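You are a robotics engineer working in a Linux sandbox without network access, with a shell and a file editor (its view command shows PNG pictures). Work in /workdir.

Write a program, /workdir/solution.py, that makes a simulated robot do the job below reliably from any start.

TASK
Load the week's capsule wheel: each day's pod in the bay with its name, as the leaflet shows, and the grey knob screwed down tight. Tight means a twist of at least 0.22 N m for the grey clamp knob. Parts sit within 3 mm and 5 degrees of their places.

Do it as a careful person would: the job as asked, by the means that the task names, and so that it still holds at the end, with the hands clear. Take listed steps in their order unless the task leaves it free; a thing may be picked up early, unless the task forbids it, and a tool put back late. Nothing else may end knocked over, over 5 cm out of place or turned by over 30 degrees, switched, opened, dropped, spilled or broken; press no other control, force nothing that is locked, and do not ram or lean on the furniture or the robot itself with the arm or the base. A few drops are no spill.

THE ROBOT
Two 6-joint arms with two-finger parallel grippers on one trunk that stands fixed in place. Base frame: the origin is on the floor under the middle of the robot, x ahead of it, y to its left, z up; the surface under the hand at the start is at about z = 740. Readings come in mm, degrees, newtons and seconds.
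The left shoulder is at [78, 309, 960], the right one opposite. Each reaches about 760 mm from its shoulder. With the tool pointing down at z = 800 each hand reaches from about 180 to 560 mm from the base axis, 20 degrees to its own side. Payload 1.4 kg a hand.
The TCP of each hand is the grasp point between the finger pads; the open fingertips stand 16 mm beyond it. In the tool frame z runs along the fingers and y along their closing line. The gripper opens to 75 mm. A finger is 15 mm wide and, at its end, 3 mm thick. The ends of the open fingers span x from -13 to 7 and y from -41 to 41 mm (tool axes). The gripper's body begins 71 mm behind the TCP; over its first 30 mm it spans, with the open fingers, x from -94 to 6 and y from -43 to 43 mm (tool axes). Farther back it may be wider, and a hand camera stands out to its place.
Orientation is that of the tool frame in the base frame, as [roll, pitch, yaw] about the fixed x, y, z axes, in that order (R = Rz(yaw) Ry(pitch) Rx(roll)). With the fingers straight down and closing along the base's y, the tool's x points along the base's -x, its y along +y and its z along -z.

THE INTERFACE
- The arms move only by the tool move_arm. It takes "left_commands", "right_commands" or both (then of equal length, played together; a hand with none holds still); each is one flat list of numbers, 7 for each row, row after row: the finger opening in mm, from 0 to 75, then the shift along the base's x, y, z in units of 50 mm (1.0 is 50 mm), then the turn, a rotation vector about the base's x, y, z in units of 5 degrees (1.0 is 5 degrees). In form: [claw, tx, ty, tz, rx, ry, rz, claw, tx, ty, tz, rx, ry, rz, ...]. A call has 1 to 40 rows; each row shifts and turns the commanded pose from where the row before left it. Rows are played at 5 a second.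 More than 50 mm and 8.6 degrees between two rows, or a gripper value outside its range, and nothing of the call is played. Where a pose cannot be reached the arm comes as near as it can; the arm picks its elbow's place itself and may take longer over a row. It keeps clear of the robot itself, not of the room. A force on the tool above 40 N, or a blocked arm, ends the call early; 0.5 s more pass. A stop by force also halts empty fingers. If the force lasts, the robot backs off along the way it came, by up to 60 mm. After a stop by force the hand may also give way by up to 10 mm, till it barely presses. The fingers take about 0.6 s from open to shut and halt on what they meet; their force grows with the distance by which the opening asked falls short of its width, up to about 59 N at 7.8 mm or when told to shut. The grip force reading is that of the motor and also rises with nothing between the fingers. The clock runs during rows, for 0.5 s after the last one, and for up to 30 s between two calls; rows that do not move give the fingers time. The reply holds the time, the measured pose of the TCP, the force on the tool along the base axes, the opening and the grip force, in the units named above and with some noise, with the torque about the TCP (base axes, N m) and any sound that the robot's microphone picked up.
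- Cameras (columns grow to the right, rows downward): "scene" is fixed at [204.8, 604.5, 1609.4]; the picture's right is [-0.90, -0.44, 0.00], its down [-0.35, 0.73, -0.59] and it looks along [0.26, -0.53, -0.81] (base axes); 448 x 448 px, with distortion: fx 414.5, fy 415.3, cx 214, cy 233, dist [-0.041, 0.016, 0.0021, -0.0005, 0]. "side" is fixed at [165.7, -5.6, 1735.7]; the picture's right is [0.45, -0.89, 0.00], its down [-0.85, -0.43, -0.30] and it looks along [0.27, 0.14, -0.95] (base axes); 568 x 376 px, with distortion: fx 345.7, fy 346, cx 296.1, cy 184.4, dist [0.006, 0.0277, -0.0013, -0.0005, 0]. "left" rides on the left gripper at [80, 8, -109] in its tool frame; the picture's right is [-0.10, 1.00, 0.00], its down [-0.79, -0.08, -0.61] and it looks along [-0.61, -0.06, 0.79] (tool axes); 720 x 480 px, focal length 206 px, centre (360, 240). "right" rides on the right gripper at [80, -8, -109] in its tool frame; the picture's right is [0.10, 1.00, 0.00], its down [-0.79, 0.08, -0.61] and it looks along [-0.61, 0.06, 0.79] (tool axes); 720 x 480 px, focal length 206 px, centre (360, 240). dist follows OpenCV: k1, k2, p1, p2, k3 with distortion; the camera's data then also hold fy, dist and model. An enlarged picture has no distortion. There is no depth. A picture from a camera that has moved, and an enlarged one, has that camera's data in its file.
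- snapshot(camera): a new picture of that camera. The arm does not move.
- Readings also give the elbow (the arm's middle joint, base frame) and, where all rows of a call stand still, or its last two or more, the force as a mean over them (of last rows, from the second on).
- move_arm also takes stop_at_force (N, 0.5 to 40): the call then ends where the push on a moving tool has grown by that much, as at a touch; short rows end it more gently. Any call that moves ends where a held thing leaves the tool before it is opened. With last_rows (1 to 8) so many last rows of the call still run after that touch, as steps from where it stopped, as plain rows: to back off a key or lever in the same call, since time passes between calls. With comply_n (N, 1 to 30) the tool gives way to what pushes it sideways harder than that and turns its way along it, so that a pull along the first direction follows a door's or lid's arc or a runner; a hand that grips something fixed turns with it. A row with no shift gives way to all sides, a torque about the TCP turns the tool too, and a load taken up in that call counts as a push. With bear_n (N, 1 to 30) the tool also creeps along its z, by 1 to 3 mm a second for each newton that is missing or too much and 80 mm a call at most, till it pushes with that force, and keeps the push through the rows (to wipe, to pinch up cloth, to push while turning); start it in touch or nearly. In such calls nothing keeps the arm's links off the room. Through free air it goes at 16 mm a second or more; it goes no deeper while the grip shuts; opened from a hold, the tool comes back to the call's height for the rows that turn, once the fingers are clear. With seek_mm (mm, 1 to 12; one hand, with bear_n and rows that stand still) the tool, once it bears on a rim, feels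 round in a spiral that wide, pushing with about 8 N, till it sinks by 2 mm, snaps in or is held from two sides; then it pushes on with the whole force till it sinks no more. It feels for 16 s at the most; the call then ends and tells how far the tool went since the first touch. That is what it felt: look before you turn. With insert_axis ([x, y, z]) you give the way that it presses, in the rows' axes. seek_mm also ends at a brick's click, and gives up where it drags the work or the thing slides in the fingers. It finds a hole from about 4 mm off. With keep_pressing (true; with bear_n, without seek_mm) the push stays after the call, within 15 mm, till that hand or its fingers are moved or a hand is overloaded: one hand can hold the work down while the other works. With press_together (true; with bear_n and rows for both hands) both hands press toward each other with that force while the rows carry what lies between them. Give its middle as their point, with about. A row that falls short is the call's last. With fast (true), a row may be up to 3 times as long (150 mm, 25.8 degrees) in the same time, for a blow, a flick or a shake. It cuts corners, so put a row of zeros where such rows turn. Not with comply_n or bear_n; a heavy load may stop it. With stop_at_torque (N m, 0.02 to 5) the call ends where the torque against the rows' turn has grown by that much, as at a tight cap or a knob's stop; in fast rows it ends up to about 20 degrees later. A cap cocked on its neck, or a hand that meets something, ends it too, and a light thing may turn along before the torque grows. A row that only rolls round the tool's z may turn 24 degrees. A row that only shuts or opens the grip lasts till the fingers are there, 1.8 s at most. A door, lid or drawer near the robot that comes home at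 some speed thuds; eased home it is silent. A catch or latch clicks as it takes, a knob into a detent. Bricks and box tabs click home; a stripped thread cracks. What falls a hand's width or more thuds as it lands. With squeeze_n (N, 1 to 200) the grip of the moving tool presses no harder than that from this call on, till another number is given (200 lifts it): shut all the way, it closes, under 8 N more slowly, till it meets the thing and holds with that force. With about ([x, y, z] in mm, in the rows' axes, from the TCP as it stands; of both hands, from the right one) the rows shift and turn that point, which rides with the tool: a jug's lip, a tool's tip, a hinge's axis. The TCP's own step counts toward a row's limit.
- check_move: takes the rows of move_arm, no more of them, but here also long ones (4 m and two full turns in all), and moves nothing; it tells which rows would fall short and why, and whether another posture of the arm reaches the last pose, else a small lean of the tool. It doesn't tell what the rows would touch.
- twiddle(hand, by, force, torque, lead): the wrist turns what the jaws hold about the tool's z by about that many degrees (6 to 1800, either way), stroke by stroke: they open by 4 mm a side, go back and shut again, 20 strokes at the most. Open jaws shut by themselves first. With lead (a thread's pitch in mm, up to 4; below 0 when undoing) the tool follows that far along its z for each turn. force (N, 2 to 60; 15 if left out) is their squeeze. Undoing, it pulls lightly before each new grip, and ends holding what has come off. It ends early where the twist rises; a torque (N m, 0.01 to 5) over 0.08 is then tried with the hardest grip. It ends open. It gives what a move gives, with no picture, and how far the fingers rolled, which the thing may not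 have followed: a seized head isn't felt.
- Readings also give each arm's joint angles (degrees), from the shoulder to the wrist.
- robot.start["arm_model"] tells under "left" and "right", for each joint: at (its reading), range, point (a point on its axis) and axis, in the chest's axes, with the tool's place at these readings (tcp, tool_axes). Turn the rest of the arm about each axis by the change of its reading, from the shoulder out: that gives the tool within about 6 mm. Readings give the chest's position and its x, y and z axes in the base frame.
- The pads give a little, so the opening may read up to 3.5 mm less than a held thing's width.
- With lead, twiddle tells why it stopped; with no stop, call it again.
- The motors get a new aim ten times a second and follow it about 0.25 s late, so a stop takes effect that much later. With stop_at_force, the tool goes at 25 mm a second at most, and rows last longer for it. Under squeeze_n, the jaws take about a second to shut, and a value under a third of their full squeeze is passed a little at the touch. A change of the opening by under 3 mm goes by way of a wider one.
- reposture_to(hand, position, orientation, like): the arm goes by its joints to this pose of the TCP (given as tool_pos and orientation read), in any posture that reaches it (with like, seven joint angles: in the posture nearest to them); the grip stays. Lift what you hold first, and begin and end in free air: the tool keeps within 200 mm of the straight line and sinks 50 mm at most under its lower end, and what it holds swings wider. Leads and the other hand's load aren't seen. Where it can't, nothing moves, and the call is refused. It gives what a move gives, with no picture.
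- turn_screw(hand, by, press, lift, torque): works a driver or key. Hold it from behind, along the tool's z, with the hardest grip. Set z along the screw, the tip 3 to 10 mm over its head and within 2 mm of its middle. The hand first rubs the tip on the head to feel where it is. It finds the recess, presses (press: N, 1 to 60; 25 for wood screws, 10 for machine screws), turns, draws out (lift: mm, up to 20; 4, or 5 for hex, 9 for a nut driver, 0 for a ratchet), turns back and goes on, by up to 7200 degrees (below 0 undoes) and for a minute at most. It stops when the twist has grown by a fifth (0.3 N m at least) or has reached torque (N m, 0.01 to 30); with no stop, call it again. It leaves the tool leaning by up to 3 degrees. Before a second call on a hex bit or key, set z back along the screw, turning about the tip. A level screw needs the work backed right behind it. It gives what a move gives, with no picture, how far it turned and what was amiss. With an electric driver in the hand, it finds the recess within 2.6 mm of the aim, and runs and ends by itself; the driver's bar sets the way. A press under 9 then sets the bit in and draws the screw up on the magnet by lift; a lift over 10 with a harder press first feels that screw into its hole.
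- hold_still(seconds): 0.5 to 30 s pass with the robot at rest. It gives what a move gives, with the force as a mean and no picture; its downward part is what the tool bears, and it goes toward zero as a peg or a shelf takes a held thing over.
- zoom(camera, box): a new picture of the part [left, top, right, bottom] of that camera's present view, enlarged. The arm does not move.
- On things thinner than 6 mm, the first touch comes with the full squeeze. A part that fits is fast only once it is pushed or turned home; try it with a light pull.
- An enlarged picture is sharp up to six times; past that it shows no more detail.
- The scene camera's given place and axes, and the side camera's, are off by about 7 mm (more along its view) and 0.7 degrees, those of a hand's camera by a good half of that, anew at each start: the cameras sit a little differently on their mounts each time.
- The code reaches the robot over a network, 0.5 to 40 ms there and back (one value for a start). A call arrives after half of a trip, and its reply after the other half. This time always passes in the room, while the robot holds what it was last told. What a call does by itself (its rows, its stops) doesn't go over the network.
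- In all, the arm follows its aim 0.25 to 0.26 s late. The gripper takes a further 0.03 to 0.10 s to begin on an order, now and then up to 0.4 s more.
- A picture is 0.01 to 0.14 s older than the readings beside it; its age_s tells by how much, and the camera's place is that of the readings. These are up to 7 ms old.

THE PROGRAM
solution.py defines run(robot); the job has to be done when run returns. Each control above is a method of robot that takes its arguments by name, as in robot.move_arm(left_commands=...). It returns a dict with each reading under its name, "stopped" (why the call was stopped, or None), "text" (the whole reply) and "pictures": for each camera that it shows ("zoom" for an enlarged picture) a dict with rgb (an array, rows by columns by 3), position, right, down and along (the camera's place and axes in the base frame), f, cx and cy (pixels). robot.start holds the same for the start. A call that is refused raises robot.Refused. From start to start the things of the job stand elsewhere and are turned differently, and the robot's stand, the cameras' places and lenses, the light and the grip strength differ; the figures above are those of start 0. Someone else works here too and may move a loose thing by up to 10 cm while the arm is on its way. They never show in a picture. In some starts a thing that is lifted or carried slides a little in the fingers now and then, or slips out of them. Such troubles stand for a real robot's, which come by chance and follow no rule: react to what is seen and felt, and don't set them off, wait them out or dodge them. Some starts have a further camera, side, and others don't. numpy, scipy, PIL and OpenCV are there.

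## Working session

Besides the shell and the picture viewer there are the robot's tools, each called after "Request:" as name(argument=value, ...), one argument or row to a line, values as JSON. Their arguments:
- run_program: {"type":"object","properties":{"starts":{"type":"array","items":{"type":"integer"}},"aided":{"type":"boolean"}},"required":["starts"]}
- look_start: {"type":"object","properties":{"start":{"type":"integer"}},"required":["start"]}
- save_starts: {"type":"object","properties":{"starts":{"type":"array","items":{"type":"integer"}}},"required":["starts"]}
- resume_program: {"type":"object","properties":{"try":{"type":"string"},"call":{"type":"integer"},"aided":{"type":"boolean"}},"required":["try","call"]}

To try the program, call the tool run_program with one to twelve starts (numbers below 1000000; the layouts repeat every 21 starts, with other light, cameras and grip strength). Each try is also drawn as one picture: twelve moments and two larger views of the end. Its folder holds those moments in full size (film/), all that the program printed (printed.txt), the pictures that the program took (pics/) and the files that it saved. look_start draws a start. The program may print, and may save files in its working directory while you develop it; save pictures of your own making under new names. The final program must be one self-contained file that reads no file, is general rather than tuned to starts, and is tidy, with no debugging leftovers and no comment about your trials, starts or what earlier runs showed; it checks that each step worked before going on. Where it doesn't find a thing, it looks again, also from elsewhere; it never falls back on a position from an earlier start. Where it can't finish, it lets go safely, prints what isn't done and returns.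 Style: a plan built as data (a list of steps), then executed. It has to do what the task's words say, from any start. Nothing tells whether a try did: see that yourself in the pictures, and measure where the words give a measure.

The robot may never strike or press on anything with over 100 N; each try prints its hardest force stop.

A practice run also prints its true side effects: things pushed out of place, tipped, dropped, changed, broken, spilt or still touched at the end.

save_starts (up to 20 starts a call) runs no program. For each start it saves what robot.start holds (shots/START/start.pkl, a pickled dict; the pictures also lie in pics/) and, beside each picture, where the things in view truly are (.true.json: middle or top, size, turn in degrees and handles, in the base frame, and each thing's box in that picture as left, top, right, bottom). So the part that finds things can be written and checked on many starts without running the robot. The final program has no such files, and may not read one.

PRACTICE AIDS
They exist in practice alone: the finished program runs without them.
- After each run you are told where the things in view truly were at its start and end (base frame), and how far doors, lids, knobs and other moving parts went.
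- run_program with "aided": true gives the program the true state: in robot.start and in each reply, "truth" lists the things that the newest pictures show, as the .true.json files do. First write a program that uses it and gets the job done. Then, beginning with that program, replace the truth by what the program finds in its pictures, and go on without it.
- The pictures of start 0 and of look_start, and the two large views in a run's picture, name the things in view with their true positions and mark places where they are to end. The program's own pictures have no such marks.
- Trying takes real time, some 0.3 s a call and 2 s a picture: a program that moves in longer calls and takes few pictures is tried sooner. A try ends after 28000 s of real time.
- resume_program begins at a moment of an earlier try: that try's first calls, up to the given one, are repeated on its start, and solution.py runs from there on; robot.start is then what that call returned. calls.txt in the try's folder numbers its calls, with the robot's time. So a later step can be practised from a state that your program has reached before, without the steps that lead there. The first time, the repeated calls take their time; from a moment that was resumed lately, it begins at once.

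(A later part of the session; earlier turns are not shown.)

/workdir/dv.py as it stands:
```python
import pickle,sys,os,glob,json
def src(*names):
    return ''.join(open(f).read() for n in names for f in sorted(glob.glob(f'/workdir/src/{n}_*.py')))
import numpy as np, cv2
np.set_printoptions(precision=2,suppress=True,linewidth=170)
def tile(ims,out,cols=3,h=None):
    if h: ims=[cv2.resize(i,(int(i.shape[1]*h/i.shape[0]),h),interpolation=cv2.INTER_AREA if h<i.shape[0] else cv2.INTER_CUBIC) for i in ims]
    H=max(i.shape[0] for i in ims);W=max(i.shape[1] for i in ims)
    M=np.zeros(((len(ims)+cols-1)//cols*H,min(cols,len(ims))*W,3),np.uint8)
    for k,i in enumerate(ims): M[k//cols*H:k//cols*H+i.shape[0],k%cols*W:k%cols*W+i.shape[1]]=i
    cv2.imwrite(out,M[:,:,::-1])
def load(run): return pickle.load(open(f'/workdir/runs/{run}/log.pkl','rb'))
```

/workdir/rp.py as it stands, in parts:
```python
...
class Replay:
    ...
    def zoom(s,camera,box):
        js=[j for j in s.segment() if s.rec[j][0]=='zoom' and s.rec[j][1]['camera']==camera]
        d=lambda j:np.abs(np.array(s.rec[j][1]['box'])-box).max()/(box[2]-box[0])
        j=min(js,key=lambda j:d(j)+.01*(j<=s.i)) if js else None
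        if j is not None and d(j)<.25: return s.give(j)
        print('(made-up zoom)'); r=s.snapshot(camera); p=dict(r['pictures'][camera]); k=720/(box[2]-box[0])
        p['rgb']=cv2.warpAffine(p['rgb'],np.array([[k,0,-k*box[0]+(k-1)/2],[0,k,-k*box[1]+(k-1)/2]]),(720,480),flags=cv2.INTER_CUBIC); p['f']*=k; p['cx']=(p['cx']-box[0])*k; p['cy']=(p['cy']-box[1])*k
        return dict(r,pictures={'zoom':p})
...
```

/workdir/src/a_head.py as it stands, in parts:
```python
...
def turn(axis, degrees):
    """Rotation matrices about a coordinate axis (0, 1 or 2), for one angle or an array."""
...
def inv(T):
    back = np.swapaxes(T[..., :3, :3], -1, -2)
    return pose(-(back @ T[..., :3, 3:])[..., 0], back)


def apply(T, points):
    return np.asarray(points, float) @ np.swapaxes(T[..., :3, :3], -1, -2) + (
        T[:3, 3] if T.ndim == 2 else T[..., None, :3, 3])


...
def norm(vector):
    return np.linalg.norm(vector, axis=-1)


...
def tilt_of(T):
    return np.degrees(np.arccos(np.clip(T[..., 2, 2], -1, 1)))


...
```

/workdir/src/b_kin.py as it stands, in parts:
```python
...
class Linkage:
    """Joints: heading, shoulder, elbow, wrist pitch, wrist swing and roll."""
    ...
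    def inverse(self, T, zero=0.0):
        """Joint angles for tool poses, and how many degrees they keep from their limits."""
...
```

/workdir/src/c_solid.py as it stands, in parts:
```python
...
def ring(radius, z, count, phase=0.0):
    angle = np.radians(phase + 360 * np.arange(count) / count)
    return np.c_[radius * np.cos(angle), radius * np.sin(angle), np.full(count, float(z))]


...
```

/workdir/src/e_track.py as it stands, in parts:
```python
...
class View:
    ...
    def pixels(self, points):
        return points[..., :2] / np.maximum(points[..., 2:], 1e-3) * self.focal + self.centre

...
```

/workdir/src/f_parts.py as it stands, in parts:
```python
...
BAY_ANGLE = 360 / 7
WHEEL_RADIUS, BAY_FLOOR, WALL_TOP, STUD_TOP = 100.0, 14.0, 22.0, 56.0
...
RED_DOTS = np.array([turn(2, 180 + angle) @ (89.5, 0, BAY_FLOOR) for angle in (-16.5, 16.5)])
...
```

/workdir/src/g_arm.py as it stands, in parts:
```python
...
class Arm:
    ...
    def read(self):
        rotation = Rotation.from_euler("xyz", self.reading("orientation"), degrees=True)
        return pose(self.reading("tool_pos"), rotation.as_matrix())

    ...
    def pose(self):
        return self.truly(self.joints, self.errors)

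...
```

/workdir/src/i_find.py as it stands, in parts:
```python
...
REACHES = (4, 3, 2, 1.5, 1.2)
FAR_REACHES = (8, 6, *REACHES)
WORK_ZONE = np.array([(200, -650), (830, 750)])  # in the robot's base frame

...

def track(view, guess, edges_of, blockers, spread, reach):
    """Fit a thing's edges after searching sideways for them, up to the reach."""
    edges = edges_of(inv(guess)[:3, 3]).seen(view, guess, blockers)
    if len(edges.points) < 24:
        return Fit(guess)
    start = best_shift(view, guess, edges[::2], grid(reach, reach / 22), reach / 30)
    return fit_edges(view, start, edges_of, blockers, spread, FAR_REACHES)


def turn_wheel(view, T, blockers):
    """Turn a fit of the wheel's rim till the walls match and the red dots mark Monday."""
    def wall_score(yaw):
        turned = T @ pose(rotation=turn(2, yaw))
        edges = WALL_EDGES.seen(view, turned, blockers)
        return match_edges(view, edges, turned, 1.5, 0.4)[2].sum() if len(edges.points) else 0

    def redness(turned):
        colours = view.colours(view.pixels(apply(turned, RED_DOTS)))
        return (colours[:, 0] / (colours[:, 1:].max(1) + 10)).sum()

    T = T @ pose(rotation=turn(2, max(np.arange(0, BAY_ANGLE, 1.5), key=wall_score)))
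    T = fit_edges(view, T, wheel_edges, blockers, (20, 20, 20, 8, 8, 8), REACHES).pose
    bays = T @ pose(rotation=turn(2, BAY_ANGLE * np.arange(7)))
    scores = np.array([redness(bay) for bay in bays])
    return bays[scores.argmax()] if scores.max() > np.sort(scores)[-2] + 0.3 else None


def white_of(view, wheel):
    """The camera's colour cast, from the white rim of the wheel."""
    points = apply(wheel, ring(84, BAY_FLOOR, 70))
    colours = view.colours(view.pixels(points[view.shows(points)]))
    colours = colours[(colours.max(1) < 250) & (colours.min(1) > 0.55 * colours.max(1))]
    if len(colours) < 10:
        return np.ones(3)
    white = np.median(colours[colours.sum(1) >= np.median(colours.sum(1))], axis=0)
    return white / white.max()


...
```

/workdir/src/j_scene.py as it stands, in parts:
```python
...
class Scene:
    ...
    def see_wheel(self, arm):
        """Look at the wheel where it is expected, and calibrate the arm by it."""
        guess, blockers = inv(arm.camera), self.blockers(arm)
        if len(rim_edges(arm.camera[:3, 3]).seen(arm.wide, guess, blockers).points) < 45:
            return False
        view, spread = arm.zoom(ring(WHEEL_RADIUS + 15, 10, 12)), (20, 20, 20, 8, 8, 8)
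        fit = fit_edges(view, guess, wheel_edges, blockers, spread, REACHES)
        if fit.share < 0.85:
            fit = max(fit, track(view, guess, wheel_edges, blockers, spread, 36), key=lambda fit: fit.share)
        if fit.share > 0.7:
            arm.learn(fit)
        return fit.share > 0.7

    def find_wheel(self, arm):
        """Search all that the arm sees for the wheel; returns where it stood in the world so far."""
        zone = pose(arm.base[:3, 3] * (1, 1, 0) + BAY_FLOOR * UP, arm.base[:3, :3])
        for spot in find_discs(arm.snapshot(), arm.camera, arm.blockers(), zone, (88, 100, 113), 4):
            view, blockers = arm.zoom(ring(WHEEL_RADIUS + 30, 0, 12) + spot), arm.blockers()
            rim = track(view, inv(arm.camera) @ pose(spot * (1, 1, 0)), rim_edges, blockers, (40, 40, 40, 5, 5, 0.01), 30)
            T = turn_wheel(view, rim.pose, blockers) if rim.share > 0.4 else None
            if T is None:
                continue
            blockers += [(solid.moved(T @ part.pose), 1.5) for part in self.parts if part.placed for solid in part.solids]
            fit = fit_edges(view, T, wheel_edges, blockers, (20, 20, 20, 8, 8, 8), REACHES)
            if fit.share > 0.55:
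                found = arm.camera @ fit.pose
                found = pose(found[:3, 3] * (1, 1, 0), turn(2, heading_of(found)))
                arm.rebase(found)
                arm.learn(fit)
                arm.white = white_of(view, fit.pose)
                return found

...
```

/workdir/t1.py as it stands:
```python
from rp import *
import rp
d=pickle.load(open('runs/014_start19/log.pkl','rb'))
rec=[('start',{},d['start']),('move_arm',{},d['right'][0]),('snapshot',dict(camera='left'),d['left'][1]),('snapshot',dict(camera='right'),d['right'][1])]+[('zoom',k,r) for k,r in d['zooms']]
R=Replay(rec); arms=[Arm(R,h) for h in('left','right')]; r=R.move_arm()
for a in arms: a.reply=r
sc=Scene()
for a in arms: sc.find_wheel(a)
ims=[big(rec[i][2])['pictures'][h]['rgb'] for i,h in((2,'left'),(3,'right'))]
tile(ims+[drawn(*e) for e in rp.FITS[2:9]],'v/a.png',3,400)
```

View /workdir/v/a.png

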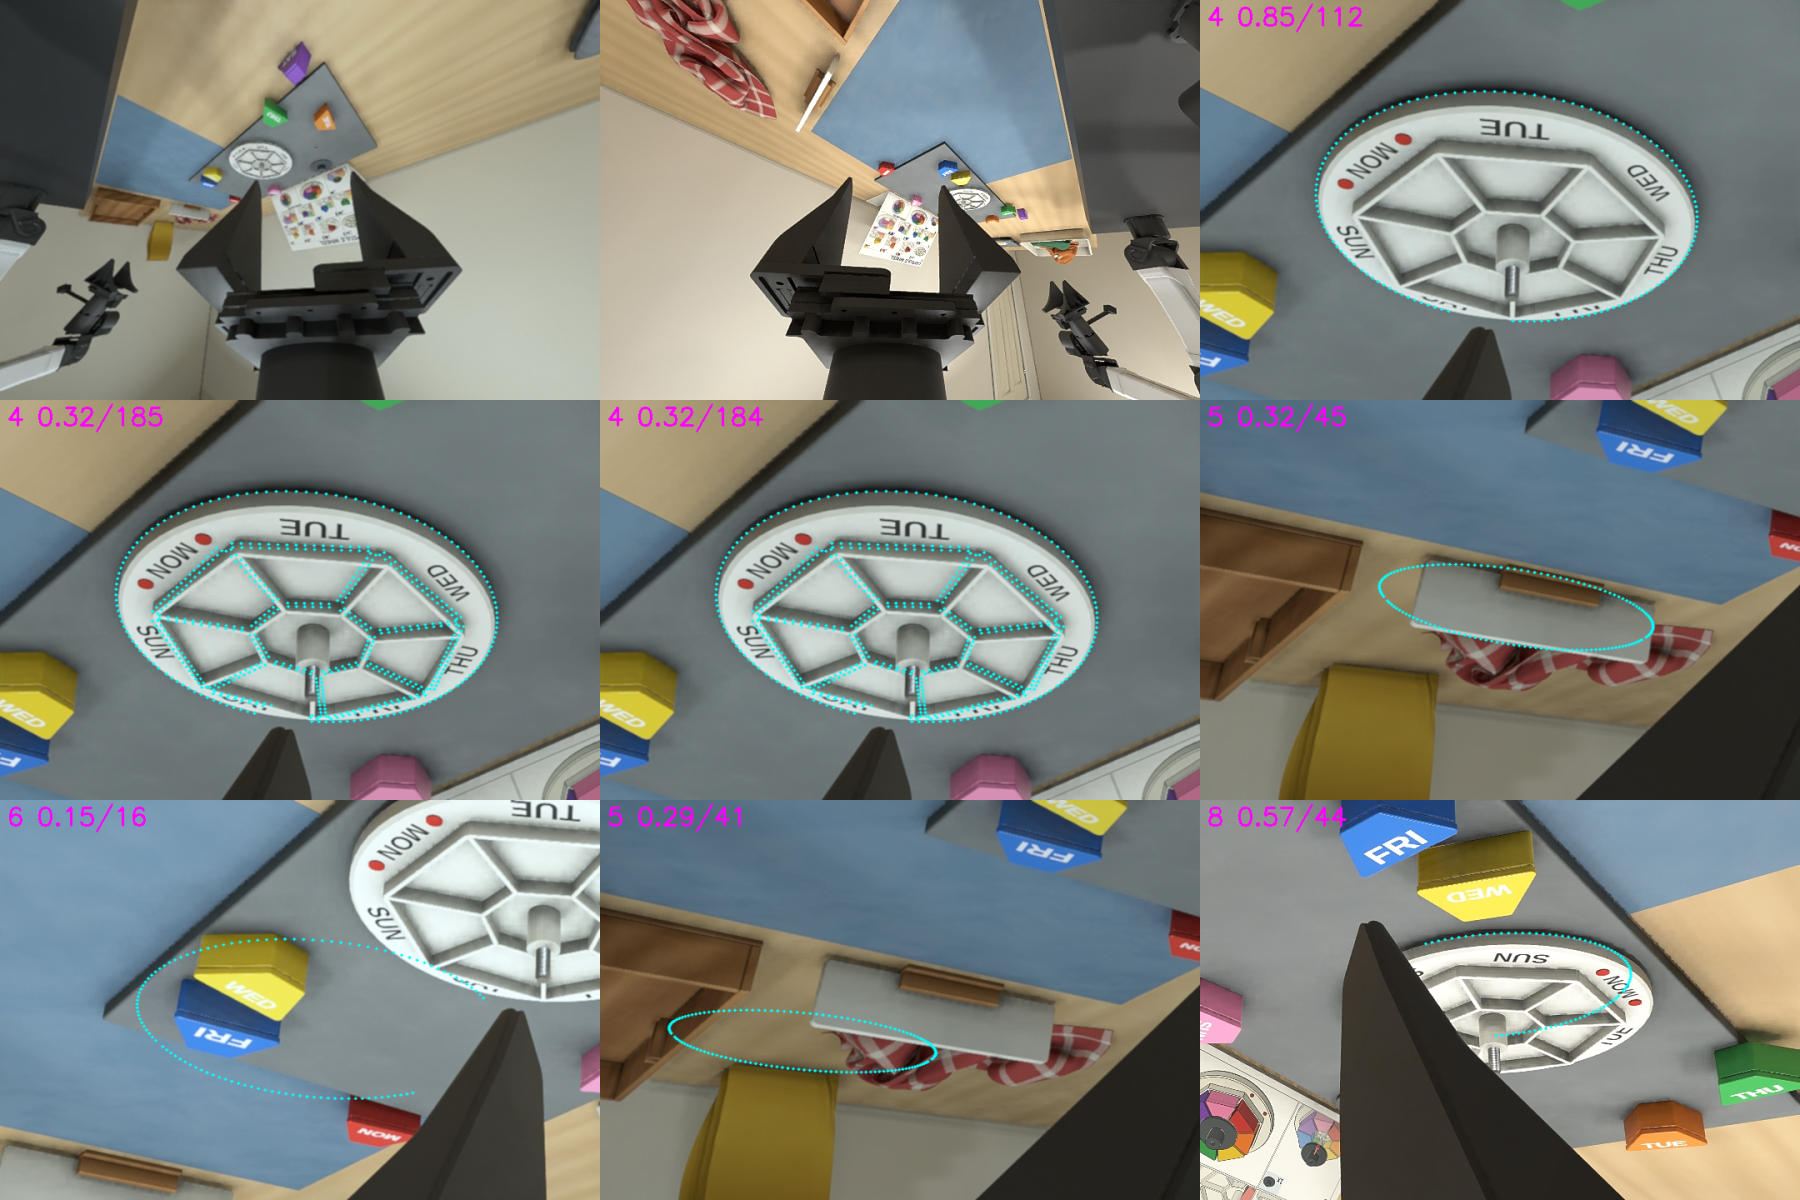

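```bash
cd /workdir; python - <<'E'
p='src/i_find.py'; s=open(p).read()
a=s.index('def turn_wheel'); b=s.index('def white_of')
s=s[:a]+'''def fit_whole_wheel(view, guess, blockers):
    """Fit the wheel however it is turned: the walls fix it up to a bay, the red dots mark Monday."""
    fit = max((track(view, guess @ pose(rotation=turn(2, yaw)), wheel_edges, blockers, WHEEL_SPREAD, 33)
               for yaw in np.arange(0, BAY_ANGLE, 6.5)), key=lambda fit: fit.share)
    bays = fit.pose @ pose(rotation=turn(2, BAY_ANGLE * np.arange(7)))
    colours = view.colours(view.pixels(apply(bays, RED_DOTS)))
    redness = (colours[..., 0] / (colours[..., 1:].max(-1) + 10)).min(1)
    return bays[redness.argmax()] if fit.share > 0.4 and redness.max() > 1.1 * np.sort(redness)[-2] else None


'''+s[b:]
s=s.replace('''WORK_ZONE =''','''WHEEL_SPREAD = (20, 20, 20, 8, 8, 8)
WORK_ZONE =''',1)
open(p,'w').write(s)
p='src/j_scene.py'; s=open(p).read()
s=s.replace('''            rim = track(view, inv(arm.camera) @ pose(spot * (1, 1, 0)), rim_edges, blockers, (40, 40, 40, 5, 5, 0.01), 30)
            T = turn_wheel(view, rim.pose, blockers) if rim.share > 0.4 else None
''','''            T = fit_whole_wheel(view, inv(arm.camera) @ pose(spot * (1, 1, 0)), blockers)
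''').replace("view, spread = arm.zoom(ring(WHEEL_RADIUS + 15, 10, 12)), (20, 20, 20, 8, 8, 8)","view = arm.zoom(ring(WHEEL_RADIUS + 15, 10, 12))").replace("blockers, spread,","blockers, WHEEL_SPREAD,").replace("blockers, (20, 20, 20, 8, 8, 8), REACHES","blockers, WHEEL_SPREAD, REACHES")
open(p,'w').write(s)
E
time python t1.py
python - <<'E'
from dv import *
exec(src('a','b'))
d=pickle.load(open('shots/0/start.pkl','rb'))
DOWN=np.diag([-1.,1,-1])
def gazing(p,t,roll=0,under=14):
    w=np.array(t)-p; return pose(p,turn(2,np.degrees(np.arctan2(w[1],w[0])))@turn(1,under-np.degrees(np.arctan2(norm(w[:2]),-w[2])))@DOWN@turn(2,roll))
for h,s in(('left',1),('right',-1)):
  L=Linkage(d['arm_model'][h],np.array(d['chest position']))
  for p in [(x,s*y,z) for x in(270,310,350) for y in (400,) for z in (970,1000,1030)]:
    print(h,p,[ (round(float(L.inverse(gazing(p,(*w,752),0,u))[1])),round(180-tilt_of(gazing(p,(*w,752),0,u)))) for u in(22,) for w in((500,10),(550,10),(500,210),(550,210))])
E
```

```text
[4 0s]    learn left fit0.88/513 [ 0.  -0.  -9.   0.5  1.  -0. ]
[4 0s]    find_wheel left -> [492.9 113.9  -0. ] h-0.1 t0.0
[11 0s]    find_wheel right -> None
left (270, 400, 970) [(6, 42), (9, 44), (21, 32), (25, 35)]
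left (270, 400, 1000) [(0, 39), (3, 41), (14, 28), (18, 32)]
left (270, 400, 1030) [(-5, 36), (-2, 38), (7, 25), (10, 29)]
left (310, 400, 970) [(7, 41), (11, 43), (22, 29), (27, 33)]
left (310, 400, 1000) [(2, 38), (6, 40), (15, 25), (19, 29)]
left (310, 400, 1030) [(-4, 35), (0, 37), (8, 22), (11, 26)]
left (350, 400, 970) [(7, 40), (11, 42), (21, 26), (26, 30)]
left (350, 400, 1000) [(1, 37), (6, 38), (13, 22), (18, 26)]
left (350, 400, 1030) [(-5, 34), (-1, 36), (5, 19), (10, 23)]
right (270, -400, 970) [(4, 43), (7, 44), (-10, 50), (-6, 50)]
right (270, -400, 1000) [(-1, 40), (2, 41), (-11, 47), (-9, 48)]
right (270, -400, 1030) [(-6, 37), (-4, 39), (-16, 45), (-14, 46)]
right (310, -400, 970) [(6, 42), (10, 43), (-6, 49), (-2, 50)]
right (310, -400, 1000) [(1, 39), (4, 40), (-9, 47), (-6, 47)]
right (310, -400, 1030) [(-5, 36), (-1, 38), (-15, 44), (-12, 45)]
right (350, -400, 970) [(5, 41), (10, 42), (-5, 49), (-1, 49)]
right (350, -400, 1000) [(0, 38), (4, 39), (-10, 46), (-6, 47)]
right (350, -400, 1030) [(-6, 36), (-2, 37), (-16, 44), (-12, 45)]
real	0m5.234s
user	0m5.059s
sys	0m0.500s
```

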